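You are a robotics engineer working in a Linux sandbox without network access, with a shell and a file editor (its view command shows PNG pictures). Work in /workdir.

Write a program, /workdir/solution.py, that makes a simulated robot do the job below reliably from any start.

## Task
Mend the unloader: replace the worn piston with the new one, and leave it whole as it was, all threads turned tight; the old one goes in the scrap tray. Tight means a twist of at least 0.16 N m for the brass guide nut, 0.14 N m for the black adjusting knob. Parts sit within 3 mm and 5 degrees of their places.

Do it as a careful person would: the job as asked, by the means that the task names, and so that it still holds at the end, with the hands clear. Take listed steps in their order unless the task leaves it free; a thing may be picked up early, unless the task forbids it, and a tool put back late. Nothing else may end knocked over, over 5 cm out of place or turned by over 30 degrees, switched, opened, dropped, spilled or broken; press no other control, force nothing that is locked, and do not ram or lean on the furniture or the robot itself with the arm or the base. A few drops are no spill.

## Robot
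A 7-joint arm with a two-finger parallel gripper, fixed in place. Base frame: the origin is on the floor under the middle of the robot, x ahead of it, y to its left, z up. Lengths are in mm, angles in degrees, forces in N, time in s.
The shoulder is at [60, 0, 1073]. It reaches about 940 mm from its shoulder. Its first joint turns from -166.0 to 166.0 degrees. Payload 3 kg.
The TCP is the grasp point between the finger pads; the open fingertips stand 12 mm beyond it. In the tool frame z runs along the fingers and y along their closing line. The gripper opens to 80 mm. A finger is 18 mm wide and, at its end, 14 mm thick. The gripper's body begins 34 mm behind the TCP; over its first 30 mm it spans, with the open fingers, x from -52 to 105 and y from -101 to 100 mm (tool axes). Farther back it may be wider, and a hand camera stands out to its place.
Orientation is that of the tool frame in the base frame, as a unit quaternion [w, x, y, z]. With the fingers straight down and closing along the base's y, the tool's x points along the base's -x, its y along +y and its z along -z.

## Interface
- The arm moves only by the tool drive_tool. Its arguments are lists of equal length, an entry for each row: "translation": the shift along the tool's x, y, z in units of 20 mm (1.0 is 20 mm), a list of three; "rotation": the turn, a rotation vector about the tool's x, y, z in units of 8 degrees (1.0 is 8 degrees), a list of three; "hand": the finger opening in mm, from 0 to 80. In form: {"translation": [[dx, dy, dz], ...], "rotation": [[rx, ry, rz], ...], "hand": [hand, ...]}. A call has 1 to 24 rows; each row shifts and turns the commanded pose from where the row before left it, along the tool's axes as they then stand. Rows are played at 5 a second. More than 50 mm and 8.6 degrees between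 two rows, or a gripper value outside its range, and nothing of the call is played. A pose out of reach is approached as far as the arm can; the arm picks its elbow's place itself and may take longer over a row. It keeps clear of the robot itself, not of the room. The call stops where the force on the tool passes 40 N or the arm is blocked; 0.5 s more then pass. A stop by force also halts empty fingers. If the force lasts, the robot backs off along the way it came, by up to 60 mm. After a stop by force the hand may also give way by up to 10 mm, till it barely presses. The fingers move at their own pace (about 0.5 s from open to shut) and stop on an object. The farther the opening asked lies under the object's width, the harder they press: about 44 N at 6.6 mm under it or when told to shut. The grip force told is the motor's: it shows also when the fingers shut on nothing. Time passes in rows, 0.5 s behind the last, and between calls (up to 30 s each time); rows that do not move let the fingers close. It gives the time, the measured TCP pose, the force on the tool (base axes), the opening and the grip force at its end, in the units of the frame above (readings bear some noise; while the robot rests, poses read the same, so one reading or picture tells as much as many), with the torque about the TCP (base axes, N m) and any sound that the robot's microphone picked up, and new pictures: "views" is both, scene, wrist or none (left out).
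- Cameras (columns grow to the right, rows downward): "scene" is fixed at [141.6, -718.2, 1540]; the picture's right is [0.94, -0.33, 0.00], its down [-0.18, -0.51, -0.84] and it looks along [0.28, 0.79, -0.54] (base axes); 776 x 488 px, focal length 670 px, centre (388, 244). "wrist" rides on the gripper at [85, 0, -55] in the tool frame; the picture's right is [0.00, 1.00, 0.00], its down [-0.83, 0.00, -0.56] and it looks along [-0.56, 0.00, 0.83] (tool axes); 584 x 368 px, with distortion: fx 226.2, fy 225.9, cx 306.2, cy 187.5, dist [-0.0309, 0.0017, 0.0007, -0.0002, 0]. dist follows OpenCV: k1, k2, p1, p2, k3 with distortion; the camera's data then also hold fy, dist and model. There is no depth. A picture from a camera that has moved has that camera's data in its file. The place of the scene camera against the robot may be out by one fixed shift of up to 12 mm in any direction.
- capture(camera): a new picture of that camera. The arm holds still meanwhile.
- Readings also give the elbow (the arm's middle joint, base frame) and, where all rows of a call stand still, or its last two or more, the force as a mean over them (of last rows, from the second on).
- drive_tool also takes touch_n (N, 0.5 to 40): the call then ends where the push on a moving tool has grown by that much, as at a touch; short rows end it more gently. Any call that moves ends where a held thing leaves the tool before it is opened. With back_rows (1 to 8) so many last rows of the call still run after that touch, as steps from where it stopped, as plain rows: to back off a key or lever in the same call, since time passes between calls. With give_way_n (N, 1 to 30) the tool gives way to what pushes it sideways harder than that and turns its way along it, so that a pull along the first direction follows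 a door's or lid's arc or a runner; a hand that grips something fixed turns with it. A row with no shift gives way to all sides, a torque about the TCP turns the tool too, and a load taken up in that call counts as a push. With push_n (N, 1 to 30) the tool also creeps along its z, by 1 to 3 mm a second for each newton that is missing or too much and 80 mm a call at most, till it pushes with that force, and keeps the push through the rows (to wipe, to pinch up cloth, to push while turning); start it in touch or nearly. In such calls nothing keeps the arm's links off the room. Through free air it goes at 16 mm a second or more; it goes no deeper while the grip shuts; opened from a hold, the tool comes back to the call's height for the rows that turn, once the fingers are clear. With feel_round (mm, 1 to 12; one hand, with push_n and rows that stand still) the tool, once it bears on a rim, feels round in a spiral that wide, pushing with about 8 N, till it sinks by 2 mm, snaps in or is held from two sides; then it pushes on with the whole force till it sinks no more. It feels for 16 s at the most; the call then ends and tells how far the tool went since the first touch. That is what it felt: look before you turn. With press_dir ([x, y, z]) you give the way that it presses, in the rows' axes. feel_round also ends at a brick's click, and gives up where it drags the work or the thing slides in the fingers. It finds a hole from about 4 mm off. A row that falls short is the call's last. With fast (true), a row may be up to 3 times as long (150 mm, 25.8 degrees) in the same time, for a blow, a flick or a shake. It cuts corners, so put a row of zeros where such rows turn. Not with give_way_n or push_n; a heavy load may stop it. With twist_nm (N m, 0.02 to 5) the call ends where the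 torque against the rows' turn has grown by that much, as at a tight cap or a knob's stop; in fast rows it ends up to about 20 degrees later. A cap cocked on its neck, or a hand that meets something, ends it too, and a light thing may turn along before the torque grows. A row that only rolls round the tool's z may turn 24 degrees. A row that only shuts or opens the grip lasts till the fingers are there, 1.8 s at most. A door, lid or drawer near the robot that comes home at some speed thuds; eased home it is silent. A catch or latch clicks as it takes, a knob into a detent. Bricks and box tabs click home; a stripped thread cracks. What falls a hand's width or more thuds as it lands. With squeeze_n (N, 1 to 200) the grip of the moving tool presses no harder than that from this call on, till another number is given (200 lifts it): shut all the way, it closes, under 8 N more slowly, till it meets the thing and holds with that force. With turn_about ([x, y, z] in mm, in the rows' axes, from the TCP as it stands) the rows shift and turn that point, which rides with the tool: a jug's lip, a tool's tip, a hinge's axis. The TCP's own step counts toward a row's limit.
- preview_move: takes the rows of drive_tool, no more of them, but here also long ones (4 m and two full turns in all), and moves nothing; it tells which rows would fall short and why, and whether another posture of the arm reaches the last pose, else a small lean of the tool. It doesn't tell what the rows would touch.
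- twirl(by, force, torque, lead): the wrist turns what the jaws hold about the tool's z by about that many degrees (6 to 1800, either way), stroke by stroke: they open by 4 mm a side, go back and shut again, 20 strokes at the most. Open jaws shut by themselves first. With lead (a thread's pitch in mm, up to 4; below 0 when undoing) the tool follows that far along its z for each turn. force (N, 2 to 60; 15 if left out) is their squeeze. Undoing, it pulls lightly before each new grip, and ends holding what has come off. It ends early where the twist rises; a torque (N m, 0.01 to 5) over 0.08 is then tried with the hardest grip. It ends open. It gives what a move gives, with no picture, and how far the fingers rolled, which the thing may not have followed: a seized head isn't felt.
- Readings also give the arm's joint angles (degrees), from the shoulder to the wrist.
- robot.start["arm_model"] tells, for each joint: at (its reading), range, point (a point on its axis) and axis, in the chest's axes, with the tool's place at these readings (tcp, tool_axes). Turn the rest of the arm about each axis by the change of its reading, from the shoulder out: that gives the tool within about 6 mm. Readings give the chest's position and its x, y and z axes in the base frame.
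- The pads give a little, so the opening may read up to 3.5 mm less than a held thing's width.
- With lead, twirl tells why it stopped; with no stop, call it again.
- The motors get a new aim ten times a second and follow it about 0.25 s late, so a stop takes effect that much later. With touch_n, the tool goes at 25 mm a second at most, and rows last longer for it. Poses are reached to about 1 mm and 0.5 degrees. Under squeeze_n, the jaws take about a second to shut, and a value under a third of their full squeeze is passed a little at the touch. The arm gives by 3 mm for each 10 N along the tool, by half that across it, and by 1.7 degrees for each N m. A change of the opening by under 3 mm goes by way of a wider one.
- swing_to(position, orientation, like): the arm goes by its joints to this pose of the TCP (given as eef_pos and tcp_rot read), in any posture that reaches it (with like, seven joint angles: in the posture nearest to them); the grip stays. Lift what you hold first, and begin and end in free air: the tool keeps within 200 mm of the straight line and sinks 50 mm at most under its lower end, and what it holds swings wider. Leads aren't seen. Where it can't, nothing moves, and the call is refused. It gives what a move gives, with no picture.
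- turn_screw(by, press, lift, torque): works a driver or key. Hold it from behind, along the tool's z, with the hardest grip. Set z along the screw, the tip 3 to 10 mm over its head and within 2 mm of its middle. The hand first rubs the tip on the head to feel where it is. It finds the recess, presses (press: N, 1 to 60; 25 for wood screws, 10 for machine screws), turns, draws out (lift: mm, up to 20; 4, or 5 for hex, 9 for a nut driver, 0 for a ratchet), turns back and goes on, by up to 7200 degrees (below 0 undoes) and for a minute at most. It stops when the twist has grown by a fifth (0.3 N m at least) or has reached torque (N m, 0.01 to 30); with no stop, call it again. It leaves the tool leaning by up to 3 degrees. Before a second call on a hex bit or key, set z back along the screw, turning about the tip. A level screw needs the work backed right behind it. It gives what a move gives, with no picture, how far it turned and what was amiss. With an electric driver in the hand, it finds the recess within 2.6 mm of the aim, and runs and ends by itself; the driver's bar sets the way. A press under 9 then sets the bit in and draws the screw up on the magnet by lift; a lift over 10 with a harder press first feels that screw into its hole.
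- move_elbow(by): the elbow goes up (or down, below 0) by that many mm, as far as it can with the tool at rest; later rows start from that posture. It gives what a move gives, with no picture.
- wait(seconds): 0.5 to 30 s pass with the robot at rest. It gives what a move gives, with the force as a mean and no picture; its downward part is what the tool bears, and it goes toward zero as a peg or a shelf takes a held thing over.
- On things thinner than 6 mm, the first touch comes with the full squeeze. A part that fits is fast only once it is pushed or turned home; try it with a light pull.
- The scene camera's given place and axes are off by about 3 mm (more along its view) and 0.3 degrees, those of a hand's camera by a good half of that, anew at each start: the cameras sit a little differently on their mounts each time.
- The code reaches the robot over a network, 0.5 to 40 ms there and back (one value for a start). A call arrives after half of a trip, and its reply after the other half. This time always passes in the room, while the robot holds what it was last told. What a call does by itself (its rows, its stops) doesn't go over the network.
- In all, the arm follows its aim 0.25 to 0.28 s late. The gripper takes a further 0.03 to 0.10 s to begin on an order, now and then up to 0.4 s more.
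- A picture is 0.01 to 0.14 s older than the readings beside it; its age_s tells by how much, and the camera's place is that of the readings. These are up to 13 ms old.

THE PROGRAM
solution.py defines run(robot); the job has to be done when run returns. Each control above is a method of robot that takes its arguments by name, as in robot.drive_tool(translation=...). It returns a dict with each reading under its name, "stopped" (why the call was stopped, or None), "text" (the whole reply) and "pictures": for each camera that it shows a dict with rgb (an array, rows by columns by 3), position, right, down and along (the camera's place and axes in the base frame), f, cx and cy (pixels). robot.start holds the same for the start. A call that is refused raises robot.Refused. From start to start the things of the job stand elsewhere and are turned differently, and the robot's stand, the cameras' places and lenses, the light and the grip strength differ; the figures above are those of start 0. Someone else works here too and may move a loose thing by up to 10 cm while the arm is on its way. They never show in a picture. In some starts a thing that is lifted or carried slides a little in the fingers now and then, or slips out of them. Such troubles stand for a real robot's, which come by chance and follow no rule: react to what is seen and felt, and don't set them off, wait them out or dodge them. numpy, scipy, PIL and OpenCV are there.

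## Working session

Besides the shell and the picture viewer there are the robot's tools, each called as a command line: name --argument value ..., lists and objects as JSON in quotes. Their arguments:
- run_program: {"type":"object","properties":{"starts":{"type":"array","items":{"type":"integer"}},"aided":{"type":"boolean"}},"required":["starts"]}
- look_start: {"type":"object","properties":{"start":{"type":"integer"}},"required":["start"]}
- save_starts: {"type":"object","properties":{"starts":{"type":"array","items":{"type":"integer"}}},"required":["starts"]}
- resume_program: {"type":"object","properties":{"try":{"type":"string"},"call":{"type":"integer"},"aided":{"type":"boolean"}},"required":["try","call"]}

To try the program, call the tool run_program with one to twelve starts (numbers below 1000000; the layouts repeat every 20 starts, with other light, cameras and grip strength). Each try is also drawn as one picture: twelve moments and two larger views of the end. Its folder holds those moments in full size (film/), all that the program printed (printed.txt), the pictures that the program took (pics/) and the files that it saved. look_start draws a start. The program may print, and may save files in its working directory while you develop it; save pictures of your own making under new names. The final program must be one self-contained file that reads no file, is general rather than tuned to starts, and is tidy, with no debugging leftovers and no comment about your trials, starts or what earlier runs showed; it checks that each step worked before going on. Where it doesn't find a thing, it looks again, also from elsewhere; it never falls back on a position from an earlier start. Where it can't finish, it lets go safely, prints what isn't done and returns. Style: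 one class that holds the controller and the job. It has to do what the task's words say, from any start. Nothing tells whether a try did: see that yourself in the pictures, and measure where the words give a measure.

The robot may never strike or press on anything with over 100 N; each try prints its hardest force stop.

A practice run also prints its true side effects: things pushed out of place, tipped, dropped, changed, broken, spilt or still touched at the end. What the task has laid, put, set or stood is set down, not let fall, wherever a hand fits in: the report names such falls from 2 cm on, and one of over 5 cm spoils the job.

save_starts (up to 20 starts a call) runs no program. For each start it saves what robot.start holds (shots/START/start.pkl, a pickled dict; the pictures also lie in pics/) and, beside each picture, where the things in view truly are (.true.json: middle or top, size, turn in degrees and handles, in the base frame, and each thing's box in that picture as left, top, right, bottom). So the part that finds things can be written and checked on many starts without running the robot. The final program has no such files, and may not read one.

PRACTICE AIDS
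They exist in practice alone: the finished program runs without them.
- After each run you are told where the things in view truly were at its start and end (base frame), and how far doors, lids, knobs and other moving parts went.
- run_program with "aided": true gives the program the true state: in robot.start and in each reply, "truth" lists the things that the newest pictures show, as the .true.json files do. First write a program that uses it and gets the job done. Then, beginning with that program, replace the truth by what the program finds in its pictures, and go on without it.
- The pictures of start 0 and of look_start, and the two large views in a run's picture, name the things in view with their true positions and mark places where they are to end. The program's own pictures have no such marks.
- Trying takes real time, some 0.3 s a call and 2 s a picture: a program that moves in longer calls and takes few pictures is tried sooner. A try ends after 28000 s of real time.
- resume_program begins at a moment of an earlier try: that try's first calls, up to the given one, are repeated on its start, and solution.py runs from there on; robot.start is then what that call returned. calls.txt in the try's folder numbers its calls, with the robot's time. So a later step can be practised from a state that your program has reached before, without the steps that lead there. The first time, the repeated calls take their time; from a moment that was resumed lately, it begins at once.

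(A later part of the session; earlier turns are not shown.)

run_program --starts '[360,361,366,368,372,375]' --aided true

```text
start 360: the program ran to its end; ended at 1308 s after 700 calls; force stops 0; side effects: none; picture: runs/042_start360/film.png
truly, at the start (base frame, mm): new piston middle [610.0, 10.0, 772.0], turned -90.0 degrees; black adjusting knob middle [590.0, 200.0, 823.0], turned -90.0 degrees; scrap top [486.0, 376.0, 726.0], turned -83.0 degrees; scrap tray middle [486.0, 376.0, 737.0], turned -83.0 degrees; unloader leaflet middle [808.0, 248.0, 855.0], turned -92.0 degrees
truly, at the end (base frame, mm): black adjusting knob middle [590.0, 200.0, 823.0], turned -160.0 degrees; worn piston middle [488.0, 378.0, 736.0], turned 88.0 degrees; scrap top [486.0, 376.0, 726.0], turned -83.0 degrees; scrap tray middle [486.0, 376.0, 737.0], turned -83.0 degrees; unloader leaflet middle [816.0, 249.0, 855.0], turned -90.0 degrees
truly, parts that move: drive isolator turns from 0 (shut) to 90 (open) degrees: 0 at the start, 0 to 0 on the way, 0 at the end
The unloader is mended.

start 361: the program crashed; ended at 1751 s after 810 calls; force stops 0; side effects: uv wheel was dropped, not set down; uv guide was dropped, not set down; uv worn was dropped, not set down; picture: runs/042_start361/film.png
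truly, at the start (base frame, mm): new piston middle [560.0, 10.0, 772.0], turned -90.0 degrees; black adjusting knob middle [540.0, 200.0, 823.0], turned -90.0 degrees; scrap top [447.0, 409.0, 726.0], turned -87.0 degrees; scrap tray middle [447.0, 409.0, 737.0], turned -87.0 degrees
truly, at the end (base frame, mm): new piston middle [540.0, 200.0, 808.0], turned -104.0 degrees; blue spring middle [541.0, 200.0, 825.0], turned -73.0 degrees; white thrust collar middle [540.0, 200.0, 845.0], turned -72.0 degrees; brass guide nut middle [540.0, 200.0, 800.0], turned -150.0 degrees; worn piston middle [448.0, 411.0, 736.0], turned -85.0 degrees; scrap top [447.0, 409.0, 726.0], turned -87.0 degrees; black spray gun middle [603.0, -137.0, 738.0], turned -80.0 degrees; black filter housing middle [770.0, -83.0, 766.0], turned -90.0 degrees; unloader leaflet middle [745.0, 295.0, 855.0], turned -86.0 degrees; brass hose union middle [510.0, -294.0, 737.0], turned -110.0 degrees; brass hose nipple middle [370.0, -262.0, 739.0], turned -50.0 degrees
DEV ABORT Setback: the knob is not to be seen

start 366: the program crashed; ended at 1346 s after 593 calls; force stops 0; side effects: uv wheel on the floor; picture: runs/042_start366/film.png
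truly, at the start (base frame, mm): new piston middle [710.0, 160.0, 772.0], turned -90.0 degrees; black adjusting knob middle [690.0, 350.0, 823.0], turned -90.0 degrees; scrap top [679.0, 539.0, 726.0], turned -77.0 degrees; brass hose nipple middle [520.0, -112.0, 739.0], turned -50.0 degrees; brass hose union middle [660.0, -144.0, 737.0], turned -110.0 degrees
truly, at the end (base frame, mm): new piston middle [691.0, 350.0, 808.0], turned 101.0 degrees; blue spring middle [690.0, 350.0, 825.0], turned -90.0 degrees; white thrust collar middle [690.0, 350.0, 845.0], turned -72.0 degrees; brass guide nut middle [690.0, 350.0, 800.0], turned -90.0 degrees; worn piston middle [659.0, 537.0, 772.0], turned -87.0 degrees; scrap top [679.0, 539.0, 726.0], turned -77.0 degrees; black spray gun middle [753.0, 13.0, 738.0], turned -80.0 degrees; black filter housing middle [920.0, 66.0, 766.0], turned -90.0 degrees; unloader leaflet middle [894.0, 435.0, 855.0], turned -87.0 degrees; brass hose union middle [660.0, -144.0, 737.0], turned -110.0 degrees; drive isolator middle [986.0, 139.0, 1209.0], turned to 0.0 degrees (shut 0.0, open 90.0); brass hose nipple middle [520.0, -112.0, 739.0], turned -50.0 degrees; scrap tray middle [679.0, 539.0, 737.0], turned -77.0 degrees
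truly, parts that move: drive isolator turns from 0 (shut) to 90 (open) degrees: 0 at the start, 0 to 0 on the way, 0 at the end
DEV ABORT Setback: the knob is not to be seen

start 368: the program crashed; ended at 1200 s after 7142 calls; force stops 1, the hardest at 40 N; side effects: uv guide is still touched; picture: runs/042_start368/film.png
truly, at the start (base frame, mm): new piston middle [510.0, 60.0, 772.0], turned -90.0 degrees; black adjusting knob middle [490.0, 250.0, 823.0], turned -90.0 degrees; scrap top [449.0, 441.0, 726.0], turned -108.0 degrees; brass hose nipple middle [320.0, -212.0, 739.0], turned -50.0 degrees; brass hose union middle [460.0, -244.0, 737.0], turned -110.0 degrees; black spray gun middle [553.0, -87.0, 738.0], turned -80.0 degrees; black filter housing middle [720.0, -34.0, 766.0], turned -90.0 degrees; drive isolator middle [786.0, 39.0, 1209.0], turned to 0.0 degrees (shut 0.0, open 90.0)
truly, at the end (base frame, mm): new piston middle [490.0, 250.0, 808.0], turned -119.0 degrees; brass guide nut middle [292.0, -16.0, 734.0], turned 121.0 degrees; black adjusting knob middle [369.0, 250.0, 761.0], turned -68.0 degrees; worn piston middle [453.0, 443.0, 736.0], turned -89.0 degrees; scrap top [449.0, 441.0, 726.0], turned -108.0 degrees; black filter housing middle [720.0, -34.0, 766.0], turned -90.0 degrees
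truly, parts that move: drive isolator turns from 0 (shut) to 90 (open) degrees: 0 at the start, 0 to 0 on the way, 0 at the end
DEV ABORT Setback: there is no room to set the nut down

start 372: the program crashed; ended at 1735 s after 816 calls; force stops 0; side effects: uv wheel on the floor; uv wheel was dropped, not set down; uv piston was dropped, not set down; picture: runs/042_start372/film.png
truly, at the start (base frame, mm): new piston middle [660.0, 10.0, 772.0], turned -90.0 degrees; black adjusting knob middle [640.0, 200.0, 823.0], turned -90.0 degrees; scrap top [570.0, 364.0, 726.0], turned -100.0 degrees; scrap tray middle [570.0, 364.0, 737.0], turned -100.0 degrees
truly, at the end (base frame, mm): new piston middle [640.0, 200.0, 808.0], turned 21.0 degrees; blue spring middle [641.0, 200.0, 825.0], turned 114.0 degrees; white thrust collar middle [640.0, 200.0, 845.0], turned -94.0 degrees; brass guide nut middle [640.0, 200.0, 800.0], turned -90.0 degrees; black adjusting knob middle [-256.0, 658.0, 39.0], turned -6.0 degrees; worn piston middle [572.0, 364.0, 772.0], turned -90.0 degrees; scrap top [570.0, 364.0, 726.0], turned -100.0 degrees; black spray gun middle [703.0, -137.0, 738.0], turned -80.0 degrees; black filter housing middle [870.0, -84.0, 766.0], turned -90.0 degrees; unloader leaflet middle [867.0, 224.0, 855.0], turned -92.0 degrees; brass hose union middle [610.0, -294.0, 737.0], turned -110.0 degrees; brass hose nipple middle [470.0, -262.0, 739.0], turned -50.0 degrees; scrap tray middle [570.0, 364.0, 737.0], turned -100.0 degrees
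DEV ABORT Setback: the hand has no room at the knob

start 375: the program crashed; ended at 1412 s after 602 calls; force stops 0; side effects: uv wheel on the floor; picture: runs/042_start375/film.png
truly, at the start (base frame, mm): new piston middle [560.0, 160.0, 772.0], turned -90.0 degrees; black adjusting knob middle [540.0, 350.0, 823.0], turned -90.0 degrees; scrap top [462.0, 520.0, 726.0], turned -83.0 degrees; brass hose nipple middle [370.0, -112.0, 739.0], turned -50.0 degrees
truly, at the end (base frame, mm): new piston middle [540.0, 350.0, 808.0], turned -103.0 degrees; blue spring middle [541.0, 349.0, 825.0], turned -90.0 degrees; white thrust collar middle [541.0, 350.0, 845.0], turned -89.0 degrees; brass guide nut middle [540.0, 350.0, 800.0], turned -90.0 degrees; worn piston middle [461.0, 521.0, 772.0], turned -90.0 degrees; scrap top [462.0, 520.0, 726.0], turned -83.0 degrees; black filter housing middle [770.0, 66.0, 766.0], turned -90.0 degrees; black spray gun middle [603.0, 13.0, 738.0], turned -80.0 degrees; unloader leaflet middle [767.0, 425.0, 855.0], turned -91.0 degrees; brass hose union middle [510.0, -144.0, 737.0], turned -110.0 degrees; brass hose nipple middle [370.0, -112.0, 739.0], turned -50.0 degrees
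DEV ABORT Setback: the knob is not to be seen
```

```bash
cd /workdir; ls; ls dev; cat dev/build.sh; cat dev/sum.sh; dev/sum.sh 042 | head -150
```

```text
__pycache__
dev
pics
runs
shots
solution.py
src
start0
b_shapes_old.py
build.sh
chk.py
drop.py
drop2.py
e1.py
e10.py
e11.py
e12.py
e13.py
e14.py
e15.py
e2.py
e3.py
e30.py
e31.py
e4.py
e5.py
e6.py
e7.py
e8.py
e9.py
ed.py
k1.py
lg.sh
lib.py
mont.py
mounts.pk
origins.pk
ortho.py
solution_022.py
solution_028.py
solution_037.py
solution_040.py
spy.py
src_026
src_028
src_034
src_037
st.py
sum.sh
t1.py
t10.py
t11.py
t12.py
t13.py
t14.py
t15.py
t16.py
t17.py
t2.py
t20.py
t21.py
t22.py
t23.py
t24.py
t25.py
t26.py
t3.py
t4.py
t5.py
t6.py
t7.py
t8.py
t9.py
vt.py
vu.py
#!/bin/sh
# usage: dev/build.sh [extra dev files...]
cd /workdir; cat src/0_head.py src/a_geom.py src/b_shapes.py src/c_hand.py src/d_job.py "$@" > solution.py; python -m py_compile solution.py; wc -l solution.py
#!/bin/bash
cd /workdir/runs; for d in $1*; do echo == $d; grep -h "DROP\|PRINT\|study\|Error" $d/log.txt | grep -v slipped | sed 's/^ *[0-9]* *//; s/  */ /g; s/\[[^]]*\] -> ([^)]*)//; s/PRINT Setback://; s/yaw [-0-9.]*//; s/\.[0-9]\( \|\]\)/\1/g' | uniq -c | sed 's/^ *1 //' | cut -c1-120 | head -${2:-16}; done
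== 042_start360
DROP knob [ -6 -0 225] call 67
DROP worn piston [ -7 13 196] call 211
study worn piston  s=0.26 [ 82 -113 10. ] lean 94 hd -0 TRUE [ 82 -113 10] tilt 95 
DROP new piston [ 0 -15. 195. ] call 279
study new piston  s=0.32 [-77 -96. 10] lean 95 hd 135 TRUE [-76 -96 10] tilt 95 
DROP knob [-11. 0 226] call 560
      2 study knob  none TRUE [-24. -1 134] tilt 46 
study knob  s=0.24 [-21 -2 142] lean 30 hd -170 TRUE [-24. -1 134] tilt 46 
PRINT The unloader is mended.
== 042_start361
DROP knob [ -5 -0 224] call 70
study spring  s=0.46 [ -75 -151 13] lean 1 hd 163 TRUE [ -74 -151 14] tilt 0 
study nut  s=0.31 [ -84 -117 13] lean 89 hd -118 TRUE [ -84. -117 15] tilt 90 
 the fingers missed the nut
study nut  s=0.27 [ -85 -117 14] lean 89 hd -119 TRUE [ -85. -117 15] tilt 90 
DROP worn piston [ -6 12 198. ] call 332
study worn piston  s=0.29 [ 78 -152 8] lean 94 hd -44 TRUE [ 78 -152 10] tilt 95 
DROP knob [-17 -0. 228] call 539
study knob  s=0.37 [-220 23 23] lean 85 hd -24 TRUE [-221. 24 24] tilt 86 
      2 study knob  none TRUE [-581. -9 -650] tilt 88 
 the knob is not to be seen
study knob  none TRUE [-581. -9 -650] tilt 88 
study knob  s=0.11 [ 20 -191 17] lean 86 hd 180 TRUE [-581. -9 -650] tilt 88 
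study knob  s=0.12 [15. -7 84] lean 124 hd -178 TRUE [-581. -9 -650] tilt 88 
study knob  none TRUE [-581. -9 -650] tilt 88 
 the hand has no room at the knob
== 042_start366
DROP worn piston [ -1 14 199] call 200
DROP knob [-29 0 226] call 379
study knob  none TRUE [-1054 202 -696] tilt 88 
study knob  s=0.12 [ 19 -189 17] lean 87 hd -180 TRUE [-1054 202 -696] tilt 88 
      2 study knob  none TRUE [-1054 202 -696] tilt 88 
 the knob is not to be seen
      2 study knob  none TRUE [-1054 202 -696] tilt 88 
 the knob is not to be seen
study knob  none TRUE [-1054 202 -696] tilt 88 
study knob  s=0.11 [ 19 -189 19. ] lean 87 hd 180 TRUE [-1054 202 -696] tilt 88 
study knob  none TRUE [-1054 202 -696] tilt 88 
study knob  s=0.12 [ 19 -189 17] lean 87 hd 180 TRUE [-1054 202 -696] tilt 88 
 the hand has no room at the knob
study knob  none TRUE [-1054 202 -696] tilt 88 
study knob  s=0.12 [ 19 -189 15] lean 87 hd 180 TRUE [-1054 202 -696] tilt 88 
      2 study knob  none TRUE [-1054 202 -696] tilt 88 
== 042_start368
DROP knob [ -6 -0 225] call 73
DROP collar [ -9 -10 174] call 114
study spring  s=0.40 [-119 -239 14] lean 2 hd -1 TRUE [-118 -238 14] tilt 0 
DROP worn piston [ -4. 13 199] call 247
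study worn piston  s=0.28 [ -27 -156 9] lean 96 hd 13 TRUE [ -27. -156 10] tilt 95 
DROP new piston [ 3 -13 196] call 315
study new piston  s=0.32 [-55 -97 9] lean 95 hd 166 TRUE [-55. -97 10] tilt 95 
 the nut is no longer where it was
      3  the hand's way is blocked
 the fingers missed the nut
study nut  s=0.33 [-197 -265 11] lean 4 hd 2 TRUE [-197 -266. 11] tilt 0 
      3  there is no room to set the nut down
== 042_start372
DROP knob [ -5 -0 224] call 67
study spring  s=0.34 [ -88. -118 12. ] lean 81 hd 179 TRUE [ -87 -117 11] tilt 90 
DROP new piston [ 1 -14 198] call 302
study new piston  s=0.35 [ -4 -155 10] lean 95 hd 39 TRUE [ -4 -155 10] tilt 95 
study new piston  s=0.30 [-173 -6 9] lean 96 hd -114 TRUE [-174. -6. 10] tilt 95 
DROP knob [-23 0. 227. ] call 626
study knob  s=0.11 [11 -4 54] lean 67 hd -1 TRUE [-896 457 -682] tilt 180 
study knob  s=0.11 [ 19 -192 20] lean 87 hd -92 TRUE [-896 457 -682] tilt 180 
 the hand has no room at the knob
      2 study knob  none TRUE [-896 457 -682] tilt 180 
 the knob is not to be seen
study knob  none TRUE [-896 457 -682] tilt 180 
study knob  s=0.11 [ 18 -188 18. ] lean 83 hd -179 TRUE [-896 457 -682] tilt 180 
study knob  none TRUE [-896 457 -682] tilt 180 
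study knob  s=0.11 [ 19 -188 16. ] lean 88 hd -178 TRUE [-896 457 -682] tilt 180 
 the hand has no room at the knob
== 042_start375
DROP knob [-18 0 227] call 343
study knob  s=0.12 [-9 8 52] lean 117 hd -178 TRUE [-1235 516 -696] tilt 88 
      2 study knob  none TRUE [-1235 516 -696] tilt 88 
study knob  s=0.11 [ 19 -188 15] lean 87 hd -180 TRUE [-1235 516 -696] tilt 88 
 the hand has no room at the knob
      2 study knob  none TRUE [-1235 516 -696] tilt 88 
 the knob is not to be seen
study knob  s=0.11 [-8. 18 25] lean 89 hd 19 TRUE [-1235 516 -696] tilt 88 
study knob  s=0.12 [ 19 -188 15] lean 87 hd -180 TRUE [-1235 516 -696] tilt 88 
 the hand's way is blocked
      4 study knob  none TRUE [-1235 516 -696] tilt 88 
 the knob is not to be seen
      2 study knob  none TRUE [-1235 516 -696] tilt 88 
study knob  s=0.12 [ 20 -191 17] lean 87 hd 180 TRUE [-1235 516 -696] tilt 88 
      3 study knob  none TRUE [-1235 516 -696] tilt 88 
 the knob is not to be seen
```

```bash
cd /workdir; cat src/0_head.py src/c_hand.py
```

```text
"""Mends an unloader valve: strips it, scraps the worn piston, fits the new one and screws it together.

Things are found by fitting the edges of their known shapes to the pictures. Every step begins by
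looking for its part, so a part that was moved or has slipped is found, stood up and fetched again.
"""


# ---------------------------------------------------------------- the hand

MID_YAW = 70


def hand_pose(station):
    """The tool's pose at a station: x, y, z, yaw, and a tilt that lifts the camera."""
    return frame(station[:3], station[3], 180 + station[4])


def hand_yaw(angle):
    return wrapped(angle - MID_YAW) + MID_YAW


def station_of(pose):
    return np.array([*pose[:3, 3], hand_yaw(heading(pose[:3, 1]) - 90), np.degrees(np.arcsin(pose[2, 0]))])


def raised(station, height):
    return np.add(station, [0, 0, height, 0, 0])


def path(start, goal, pace, rate):
    """Tool poses from one station to another, at most `pace` mm and `rate` degrees apart."""
    way = np.subtract(goal, start)
    count = int(max(np.linalg.norm(way[:3]) / pace, np.linalg.norm(way[3:]) / rate)) + 2
    return np.array([hand_pose(station) for station in np.linspace(start, goal, count)])


def rows_along(poses, opening):
    steps = np.linalg.inv(poses[:-1]) @ poses[1:]
    turns = Rotation.from_matrix(steps[:, :3, :3]).as_rotvec(degrees=True)
    return dict(translation=(steps[:, :3, 3] / 20).round(6).tolist(), rotation=(turns / 8).round(6).tolist(),
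                hand=[float(opening)] * len(steps))


def cloud(*spans, spacing=9):
    return lattice(*[np.linspace(low, high, (high - low) // spacing + 2) for low, high in spans])


FINGER_POINTS = np.concatenate([cloud((-9, 9), (0, 14), (-7, 12)), cloud((-10, 10), (8, 27), (-34, -18))])
BODY_POINTS = np.concatenate([
    cloud((-21, 21), (-101, 101), (-50, -34)), cloud((-32, 32), (-101, 101), (-100, -60), spacing=14),
    cloud((-54, -30), (-30, 30), (-80, -41)), cloud((78, 100), (-15, 15), (-60, -44)),
    cloud((30, 115), (-15, 15), (-90, -60)), cloud((-60, 60), (-60, 60), (-300, -110), spacing=24)])


def hand_points(opening):
    finger = FINGER_POINTS + [0, opening / 2, 0]
    return np.concatenate([finger, finger * [1, -1, 1], BODY_POINTS])


def squared(grasp, height):
    """A part's pose in the tool's frame once the fingers, closing at that height on it, have centred it
    and turned it square to them."""
    axis = grasp[:3, 2]
    by_its_ends = abs(axis[1]) > 0.7
    pose = swung(grasp @ frame(height * UP), axis * ([0, 1, 0] if by_its_ends else [1, 0, 1]))
    pose[1, 3] = 0
    return pose @ frame(-height * UP)
```

```bash
cd /workdir; cat -n src/d_job.py | sed -n 1,400p
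```

```text
     1	
     2	
     3	# ---------------------------------------------------------------- the job
     4	
     5	OUTER_PARTS = ("knob", "collar", "spring", "nut")
     6	SHOULDER, EASY_REACH = (60, 0, 1073), 770
     7	BENCH_HEIGHTS = range(560, 961, 50)
     8	OVERVIEW = (-90, -40, 280, 0, 0)
     9	LOOKOUTS = ((-130, -40, 250, 0, 0), (-130, -260, 250, 0, 0), (50, -80, 230, 90, 0),
    10	            (0, 20, 230, 170, 0), (-130, 150, 250, 0, 0))
    11	BENCH_SPOTS = lattice((-120, -150, -100), range(-360, 121, 20), [0])
    12	OPEN_END = -470
    13	TRAY_SPOTS = lattice((0, -25, 25), (0, -20, 20), [4])
    14	GRASP_OFFSETS = ((0, 0, 0), (0, 0, -4), (6, 0, -3), (-6, 0, -3))
    15	FEELING = np.concatenate([[[0, 0]], polygon(1, 6), polygon(2, 10), polygon(3, 12)])
    16	THREAD_ANGLE, THREAD_DEPTH = 1080, 4.5
    17	STIFF_NM, TIGHT_NM = 0.25, 0.4
    18	SLIGHT_TILT = 20
    19	ATTEMPTS = 16
    20	
    21	
    22	class UnloaderRepair:
    23	    """Drives the arm and mends the valve. A step that goes wrong raises RuntimeError and is tried again.
    24	
    25	    Once the valve is found, all places are in its frame: the origin is on the bench under its
    26	    axis, and x points away from its label.
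    27	    """
    28	
    29	    def __init__(self, robot):
    30	        self.robot = robot
    31	        self.reply = robot.start
    32	        self.origin = np.eye(4)
    33	        self.aim = self.tool
    34	        self.mount = np.linalg.inv(self.tool) @ camera_of(robot.start["pictures"]["wrist"])
    35	        self.opening = 80
    36	        self.held = None
    37	        self.held_width = 0
    38	        self.headroom = 0
    39	        self.grasp = np.eye(4)
    40	        self.places = {}
    41	        self.first_views = []
    42	        self.spots = BENCH_SPOTS
    43	        self.failed_stations = []
    44	        self.engaged = {"knob": THREAD_ANGLE, "nut": THREAD_ANGLE}
    45	        self.stroke_starts = {}
    46	        self.fitted = set()
    47	
    48	    # ------------------------------------------------------------ moving
    49	
    50	    @property
    51	    def tool(self):
    52	        w, x, y, z = self.reply["tcp_rot"]
    53	        pose = frame(self.reply["eef_pos"])
    54	        pose[:3, :3] = Rotation.from_quat([x, y, z, w]).as_matrix()
    55	        return np.linalg.inv(self.origin) @ pose
    56	
    57	    @property
    58	    def station(self):
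    59	        return station_of(self.aim)
    60	
    61	    def rebase(self, pose):
    62	        self.origin = self.origin @ pose
    63	        self.aim = np.linalg.inv(pose) @ self.aim
    64	
    65	    def drive(self, poses, **options):
    66	        """Plays tool poses as rows, and tells whether all were played. Notices when the held part is lost."""
    67	        self.reply = self.robot.drive_tool(**rows_along(np.array([self.aim, *poses]), self.opening), **options)
    68	        fell_short = "out of reach" in self.reply["text"]
    69	        if fell_short or "now the measured one" in self.reply["text"]:
    70	            self.aim = self.tool
    71	        else:
    72	            self.track_aim(poses[-1], height_known=not self.reply["stopped"] and "push_n" not in options)
    73	        if self.held and (self.reply["finger_force"] < 3 or self.reply["gripper_width"] < self.held_width - 7):
    74	            name, self.held = self.held, None
    75	            self.headroom = min(2 * THINGS[name].middle[2], 65)
    76	            self.forget_failures()
    77	            self.reply = self.robot.wait(seconds=3)
    78	            raise RuntimeError(f"the {name} slipped out of the fingers")
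    79	        return not (self.reply["stopped"] or fell_short)
    80	
    81	    def track_aim(self, asked, height_known):
    82	        """Keeps track of the commanded pose, which the readings only scatter round."""
    83	        give = np.array(self.reply["force"]) @ self.origin[:3, :3] * [0.15, 0.15, 0.3]
    84	        turn = Rotation.from_matrix(self.tool[:3, :3] @ asked[:3, :3].T).as_rotvec(degrees=True)
    85	        error = np.r_[self.tool[:3, 3] - give - asked[:3, 3], turn]
    86	        scatter = abs(error) < [6, 6, 6 * height_known, 1.5, 1.5, 1.5]
    87	        self.aim = nudged(asked, np.where(scatter, error.clip(-1.5, 1.5) * np.repeat([0.12, 0.05], 3), error))
    88	
    89	    def move(self, goal, pace=40, rate=8, **options):
    90	        """Goes straight to a station, and tells whether it got there."""
    91	        poses = path(self.station, goal, pace, rate)
    92	        return all(self.drive(batch, **options) for batch in np.array_split(poses, (len(poses) + 23) // 24))
    93	
    94	    def load_points(self):
    95	        """The hand and what it holds, in the tool's frame."""
    96	        if not self.held:
    97	            return hand_points(self.opening)
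    98	        shape = THINGS[self.held]
    99	        return np.r_[hand_points(shape.width + 20), outward(self.grasp, shape.corners)]
   100	
   101	    def route(self, goal):
   102	        """The stations that lead to above a goal: up over everything on the bench, and upright across.
   103	
   104	        The headroom allows for what is not known, such as a lost part that has landed on top of the valve.
   105	        """
   106	        ends = np.array([self.station, goal], float)
   107	        skyline = max([94] + [outward(pose, shape.corners)[:, 2].max() for shape, pose in self.others("leaflet")])
   108	        tilts = np.linspace(min(*ends[:, 4], 0), max(*ends[:, 4], 0), 7)
   109	        hang = max(-outward(hand_pose([0, 0, 0, 0, tilt]), self.load_points())[:, 2].min() for tilt in tilts)
   110	        ends[:, 2] = np.maximum(ends[:, 2], skyline + self.headroom + hang + (28 if self.held else 12))
   111	        return [ends[0], *[end * [1, 1, 1, 1, 0] for end in ends if abs(end[4]) > SLIGHT_TILT], ends[1]]
   112	
   113	    def reaches(self, goal):
   114	        stations = [self.station, *self.route(goal), goal]
   115	        poses = np.concatenate([path(*leg, 200, 40)[1:] for leg in zip(stations, stations[1:])])
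   116	        return "short" not in self.robot.preview_move(**rows_along(np.r_[[self.aim], poses], self.opening))["text"]
   117	
   118	    def travel(self, goal):
   119	        """Goes to above a station. Far from the valve, where the heights are not known, it feels its way."""
   120	        top, *onward = self.route(goal)
   121	        gently = dict(pace=5, touch_n=10)
   122	        remote = max(np.hypot(*top[:2]), np.hypot(*goal[:2])) > 370
   123	        rising = gently if self.held or remote else dict(pace=25)
   124	        crossing = gently if remote else dict(pace=15 if self.held else 40)
   125	        if top[2] > self.station[2] + 2 and not self.move(top, **rising):
   126	            self.held = None
   127	            raise RuntimeError("the hand is caught on its way up")
   128	        if not all(self.move(station, **crossing) for station in onward):
   129	            self.headroom = min(self.headroom + 40, 120)
   130	            raise RuntimeError("the hand's way is blocked")
   131	
   132	    def unwind(self):
   133	        """Swings the arm back to its first posture, in free air, if tilted work has brought the elbow round."""
   134	        first = self.robot.start["joint angles"]
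   135	        if abs(self.reply["joint angles"][2] - first[2]) > 60 and self.places:
   136	            if self.move(self.route(OVERVIEW)[0], pace=5, touch_n=10):
   137	                self.move([*self.station[:2], OVERVIEW[2], self.station[3], 0])
   138	                self.move(OVERVIEW)
   139	                self.reply = self.robot.swing_to(position=self.reply["eef_pos"], orientation=self.reply["tcp_rot"],
   140	                                                 like=first)
   141	                self.aim = self.tool
   142	
   143	    def lower(self, goal, creep=8):
   144	        """Comes down to a station, the last `creep` mm slowly, till it touches. Gives the height left."""
   145	        if self.station[2] > goal[2] + creep:
   146	            self.move(raised(goal, creep), pace=5, touch_n=4)
   147	        self.move(goal, pace=1.5, touch_n=4)
   148	        return self.tool[2, 3] - goal[2]
   149	
   150	    def open_fingers(self, opening):
   151	        self.held, self.opening = None, min(opening, 80)
   152	        self.drive([self.aim])
   153	
   154	    def close_fingers(self, name, width):
   155	        self.opening = 0
   156	        self.drive([self.aim] * 2, squeeze_n=THINGS[name].squeeze)
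   157	        self.held_width = self.reply["gripper_width"]
   158	        if abs(self.held_width - width) > 6:
   159	            self.places.pop(name)
   160	            raise RuntimeError(f"the fingers missed the {name}")
   161	        self.headroom = 0
   162	
   163	    # ------------------------------------------------------------ looking
   164	
   165	    def look(self):
   166	        self.drive([self.aim], views="wrist")
   167	        finger = frame([0, self.reply["gripper_width"] / 2, 0])
   168	        screens = [(FINGER_BULK, self.tool @ np.diag([1, side, 1, 1]) @ finger) for side in (1, -1)]
   169	        return make_view(self.reply["pictures"]["wrist"], self.tool @ self.mount, screens)
   170	
   171	    def look_from(self, station):
   172	        """Looks with open fingers from above a station, or from as near to it as the arm reaches."""
   173	        arm = station[:2] - inward(self.origin, SHOULDER)[:2]
   174	        self.travel([*(station[:2] - unit(arm) * max(np.linalg.norm(arm) - EASY_REACH, 0)), *station[2:]])
   175	        if not self.held and self.opening < 80:
   176	            self.open_fingers(80)
   177	        return self.look()
   178	
   179	    def others(self, *names):
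   180	        """(shape, pose) of what is known to stand on the bench, but for the named things."""
   181	        return [(THINGS[other], pose) for other, pose in self.places.items() if other not in (*names, self.held)]
   182	
   183	    def room_views(self):
   184	        scene = self.robot.start["pictures"]["scene"]
   185	        height = self.station[2]
   186	        yield make_view(scene, camera_of(scene))
   187	        for y in (400, 200, 0, -200, -400):
   188	            yield self.look_from([350, y, height, 0, 0])
   189	
   190	    def find_valve(self):
   191	        for view in self.room_views():
   192	            support, pose = spot_valve(view, BENCH_HEIGHTS)
   193	            if support > 0.2:
   194	                x, y, z = outward(pose, OVERVIEW[:3])
   195	                view = self.look_from([x, y, max(z, self.station[2]), heading(pose[:, 0]), 0])
   196	                support, pose = spot_valve(view, pose[2, 3] + np.array([-50, 0, 50]))
   197	                if support > 0.35:
   198	                    self.rebase(pose)
   199	                    self.places = {name: THINGS[name].seat for name in (*OUTER_PARTS, "worn piston")}
   200	                    self.places["valve"] = np.eye(4)
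   201	                    return True
   202	        raise RuntimeError("the valve is not to be seen")
   203	
   204	    def calibrate(self):
   205	        """Fits the valve's place and the camera's seat on the hand together, to views from all round."""
   206	        stations = [OVERVIEW] + [(0, 0, 178, yaw, 0) for yaw in (-22.5, 67.5, 157.5)]
   207	        views = [self.look_from(station) for station in stations]
   208	
   209	        def arrange(values):
   210	            valve = frame(values[:3], values[3])
   211	            knob = valve @ KNOB.seat @ frame(yaw=values[4])
   212	            items = []
   213	            for view in views:
   214	                seated = Record(**{**vars(view), "camera": view.camera @ nudged(np.eye(4), values[5:]), "screens": []})
   215	                items += [(seated, VALVE, valve, [(KNOB, knob), *view.screens]), (seated, KNOB, knob, view.screens)]
   216	                items += [(seated, FINGER, pose, []) for _, pose in view.screens]
   217	            return items
   218	
   219	        values, match = align(arrange, [10, 10, 10, 5, 10, 3, 3, 5, 0.3, 0.3, 0.3], (6, 5, 4, 3, 2, 2, 1.5, 1, 1))
   220	        self.rebase(frame(values[:3], values[3]))
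   221	        self.mount = self.mount @ nudged(np.eye(4), values[5:])
   222	        return match > 0.6
   223	
   224	    def survey(self):
   225	        """Notes how the bench looks before any part is on it, and finds what stands there."""
   226	        self.first_views = [self.look_from(station) for station in LOOKOUTS]
   227	        slopes = [frame([130, 0, 0], yaw, 35) for yaw in range(-20, 21, 2)]
   228	        shifts = lattice(range(-70, 71, 3), range(-200, 201, 5), [0])
   229	        support, pose = ranked(self.first_views[:1], THINGS["leaflet"], slopes, shifts, 2)[0]
   230	        if support > 0.3:
   231	            self.places["leaflet"] = pose
   232	        self.places["tray"] = next(self.candidates("tray"))
   233	        for pose in self.candidates("holder"):
   234	            if self.sight("new piston", pose @ frame(4 * UP), self.look_from([*pose[:3, 3], 0, 0])):
   235	                self.places["holder"] = pose
   236	                return True
   237	
   238	    def candidates(self, name):
   239	        """The poses at which the tray or the holder seems to stand, from one lookout after another."""
   240	        shape, turns = THINGS[name], [frame(yaw=yaw) for yaw in range(0, 180, 6)]
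   241	        for station in LOOKOUTS:
   242	            view = self.look_from(station)
   243	            yield from (pose for support, pose in search([view], shape, turns, self.others(name)) if support > 0.38)
   244	        raise RuntimeError(f"the {name} is not to be seen")
   245	
   246	    def sight(self, name, pose, view):
   247	        """Tells whether the view shows the thing near that pose, and if so notes its exact place."""
   248	        shape, screens, stacked = THINGS[name], self.others(name), on_valve(THINGS[name], pose)
   249	        spins = [pose @ frame(yaw=spin) for spin in ((0, 15, 30, -15) if name in self.engaged else (0,))]
   250	        if stacked:
   251	            shifts, spread = lattice([0], [0], np.arange(-3, 9) + shape.seat[2, 3] - pose[2, 3]), [0.1, 0.1, 3]
   252	        else:
   253	            shifts, spread = around(12, 1.5), [4, 4, 0]
   254	        _, pose = ranked([view], shape, spins, shifts, 1, screens)[0]
   255	        pose, _ = refine([view], shape, pose, [*spread, 0, 0, 10, 0], screens)
   256	        support = scan(view, shape, pose, around(0, 1), 1, screens)[0]
   257	        mirror_like = stacked and shape.tint is STEEL
   258	        if support < (0.1 if mirror_like else 0.22):
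   259	            return False
   260	        self.places[name] = pose
   261	        return True
   262	
   263	    def locate(self, name):
   264	        """Finds a part: where it was last, on the valve, or else wherever it has gone."""
   265	        shape = THINGS[name]
   266	        for yaw, pose in itertools.product((0, 60), (self.places.setdefault(name, shape.seat), shape.seat)):
   267	            if self.sight(name, pose, self.look_from([*outward(pose, shape.middle), yaw, 0])):
   268	                return self.places[name]
   269	        wide = [changes(self.look_from(station), earlier) for station, earlier in zip(LOOKOUTS, self.first_views)]
   270	        self.note_strays(name, wide)
   271	        support, pose = 0, None
   272	        for point, credit in self.glimpses(name, wide):
   273	            support, pose = best_first([(support, pose), *self.study(name, point, wide, credit)])[0]
   274	            if support > 0.2:
   275	                break
   276	        if support < 0.1:
   277	            raise RuntimeError(f"the {name} is not to be seen")
   278	        if shape.reversible and pose[2, 2] < 0:
   279	            pose = flipped(shape, pose)
   280	        if leaning(pose) < 6:
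   281	            pose = frame(outward(pose, shape.middle) - shape.middle, heading(pose[:, 0]))
   282	        self.places[name] = pose
   283	        return pose
   284	
   285	    def note_strays(self, lost, wide):
   286	        """Brings the places of the other parts on the bench up to date, as they may have been moved too."""
   287	        for name in OUTER_PARTS:
   288	            shape, pose, screens = THINGS[name], self.places.get(name), self.others(name, lost)
   289	            if name == lost or pose is None or on_valve(shape, pose):
   290	                continue
   291	            if ranked(wide, shape, [pose], around(2, 2), 1, screens)[0][0] < 0.15:
   292	                for support, pose in search(wide, shape, postures(shape), screens)[:1]:
   293	                    if support > 0.15:
   294	                        self.places[name] = pose
   295	
   296	    def glimpses(self, name, wide):
   297	        """(point, credit) for where a lost part may be: at the two likeliest changes of the bench,
   298	        or on the valve or the holder, where it makes less of a change."""
   299	        shape, points = THINGS[name], []
   300	        for support, pose in search(wide, shape, postures(shape), self.others(name)):
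   301	            point = outward(pose, shape.middle)[:2]
   302	            if support > 0.04 and all(np.linalg.norm(point - other) > 30 for other, _ in points):
   303	                points.append((point, 0))
   304	        return points[:2] + [(self.places[fixture][:2, 3], 0.1) for fixture in ("valve", "holder")]
   305	
   306	    def study(self, name, point, wide, credit):
   307	        """(support, pose) for how a part may stand, lie or lean near a point, as seen from three sides.
   308	
   309	        A pose counts for less where the hand has already failed to get the part.
   310	        """
   311	        shape, screens, (x, y) = THINGS[name], self.others(name), point
   312	        views = [self.look_from([min(x, 90), y, 0, yaw, 0]) for yaw in (130, 45, -40)]
   313	        poses = frame([x, y, 0]) @ postures(shape, (30, 60, 90, 120))
   314	        shifts = lattice(range(-20, 21, 4), range(-20, 21, 4), range(0, 140 if np.hypot(x, y) < 30 else 25, 6))
   315	        fits = [refine(views, shape, pose, [5, 5, 5, 20, 20, 20, 20], screens)[0]
   316	                for _, pose in ranked(views, shape, poses, shifts, 2, screens)[:12]]
   317	        for support, pose in ranked(views, shape, fits, around(0, 1), 1, screens):
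   318	            middle = outward(pose, shape.middle)
   319	            change = credit + ranked(wide, shape, [pose], around(1, 1), 1, screens)[0][0]
   320	            failures = sum(np.linalg.norm(station[:3] - middle) < 50 for station in self.failed_stations)
   321	            exposed = [middle] if credit else outward(pose, shape.corners)
   322	            if support > 0.12 and change > 0 and clear_of(exposed, screens, -7):
   323	                yield np.sqrt(support * change) * 0.9 ** min(failures, 4), pose
   324	
   325	    def has_slid(self, view):
   326	        """Tells whether the held part has moved in the fingers, and if so notes how it is held now."""
   327	        shape, axes, expected = THINGS[self.held], self.tool[:3, :3], self.tool @ self.grasp
   328	        leanings = [self.tool @ frame(lean=lean) @ self.grasp for lean in range(-12, 13, 2)]
   329	        shifts = lattice(range(-3, 4), [0], range(-3, 15)) @ axes.T
   330	        starts = [expected] + [pose for _, pose in ranked([view], shape, leanings, shifts, 1)[:3]]
   331	        fits = [refine([view], shape, start, [2, 0.3, 3, 0, 4, 0, 0], axes=axes) for start in starts]
   332	        pose, match = max(fits, key=lambda fit: fit[1] - abs((fit[0] - expected)[:3, 3] @ axes) @ [0.03, 0, 0.01])
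   333	        if match < 0.4 or (abs((pose - expected)[:3, 3] @ axes) < [1.8, 1.8, 3]).all():
   334	            return False
   335	        self.grasp = np.linalg.inv(self.tool) @ pose
   336	        return True
   337	
   338	    # ------------------------------------------------------------ picking up and setting down
   339	
   340	    def has_room(self, station, bulk, things, margin):
   341	        """Whether the hand, with that bulk, can work at a station where it has not failed before.
   342	
   343	        A steep tilt has to keep the wrist over the open bench, and must not fold it toward the robot.
   344	        """
   345	        hand, arm = hand_pose(station), unit(station[:2] - inward(self.origin, SHOULDER)[:2])
   346	        points = outward(hand, bulk)
   347	        cramped = hand[:2, 2] @ arm > 0.15 or (points @ [1, 0, -0.7]).max() > 130 or points[:, 1].min() < OPEN_END
   348	        twisted = abs(station[3] - MID_YAW) >= 170 or not -100 < station[3] - heading(arm) < 195
   349	        if twisted or (cramped and abs(station[4]) > SLIGHT_TILT):
   350	            return False
   351	        untried = all(np.linalg.norm(station - other) > 25 for other in self.failed_stations)
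   352	        return untried and clear_of(points, things, margin) and self.reaches(station)
   353	
   354	    def grasps(self, name):
   355	        """(merit, station, height, width, room) for the ways to take a part. It is best held straight."""
   356	        shape, pose = THINGS[name], self.places[name]
   357	        axis = pose[:3, 2]
   358	        waists = [(shape.grip, shape.width, 0)] if leaning(pose) < 6 else shape.waists
   359	        if abs(axis[2]) < 0.98:
   360	            first, step = heading(axis), 15
   361	        else:
   362	            first, step = (heading(pose[:, 0]) + shape.flat_yaw, shape.flats) if shape.flats else (0, 15)
   363	        for turn, tilt, room in lattice(range(0, 360, step), range(-30, 51, 10), (20, 8)):
   364	            yaw = hand_yaw(first + turn)
   365	            hand = hand_pose([0, 0, 0, yaw, tilt])
   366	            slant, skew = np.degrees(np.arccos(np.clip([-hand[:3, 2] @ axis, hand[:3, 1] @ axis], -1, 1)))
   367	            backward = shape.reversible and slant > 90
   368	            slant = 180 - slant if backward else slant
   369	            cost = min(slant, 55 + 0.4 * slant) + 0.2 * abs(tilt) + 2 * abs(wrapped(skew, 90)) + 0.05 * abs(yaw) - room
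   370	            cost += 0.3 * max(OPEN_END - pose[1, 3] - outward(hand, BODY_POINTS)[:, 1].min(), 0)
   371	            if abs(wrapped(skew, 90)) < 32:
   372	                holds = enumerate(waists) if 45 < skew < 135 else enumerate(shape.ends, len(waists))
   373	                for rank, (height, width, short) in holds:
   374	                    height = 2 * shape.middle[2] - height if backward else height
   375	                    point = outward(pose, height * UP) - short * hand[:3, 2]
   376	                    yield -cost - 20 * rank, np.array([*point, yaw, tilt]), height, width, room
   377	
   378	    def plan_grasp(self, name):
   379	        """The best grasp that has room; if need be, one that is shallower or off the middle of the pads."""
   380	        floor = max(outward(self.places[name], THINGS[name].corners)[:, 2].min(), 0)
   381	        itself, grasps = [(THINGS[name], self.places[name])], best_first(self.grasps(name))
   382	        for offset, (_, station, height, width, room) in itertools.product(GRASP_OFFSETS, grasps):
   383	            bulk, station = hand_points(width + room), np.r_[outward(hand_pose(station), offset), station[3:]]
   384	            station = raised(station, max(floor + 1.5 - outward(hand_pose(station), bulk)[:, 2].min(), 0))
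   385	            if clear_of(outward(hand_pose(station), bulk), itself, -2):
   386	                if self.has_room(station, np.r_[bulk, hand_points(width)], self.others(name), 1.5):
   387	                    return station, height, width, room
   388	
   389	    def make_room(self, name):
   390	        """Picks up the knob, the one tall loose part, to set it down farther from a part that it hems in."""
   391	        here, knob = self.places[name][:3, 3], self.locate("knob")
   392	        gap = np.linalg.norm(knob[:3, 3] - here)
   393	        if name == "knob" or on_valve(KNOB, knob) or gap > 150:
   394	            self.places.pop(name)
   395	            self.forget_failures()
   396	            raise RuntimeError(f"the hand has no room at the {name}")
   397	        self.avoid(here, gap + 50)
   398	        self.pick_up("knob")
   399	
   400	    def avoid(self, point, radius):
```

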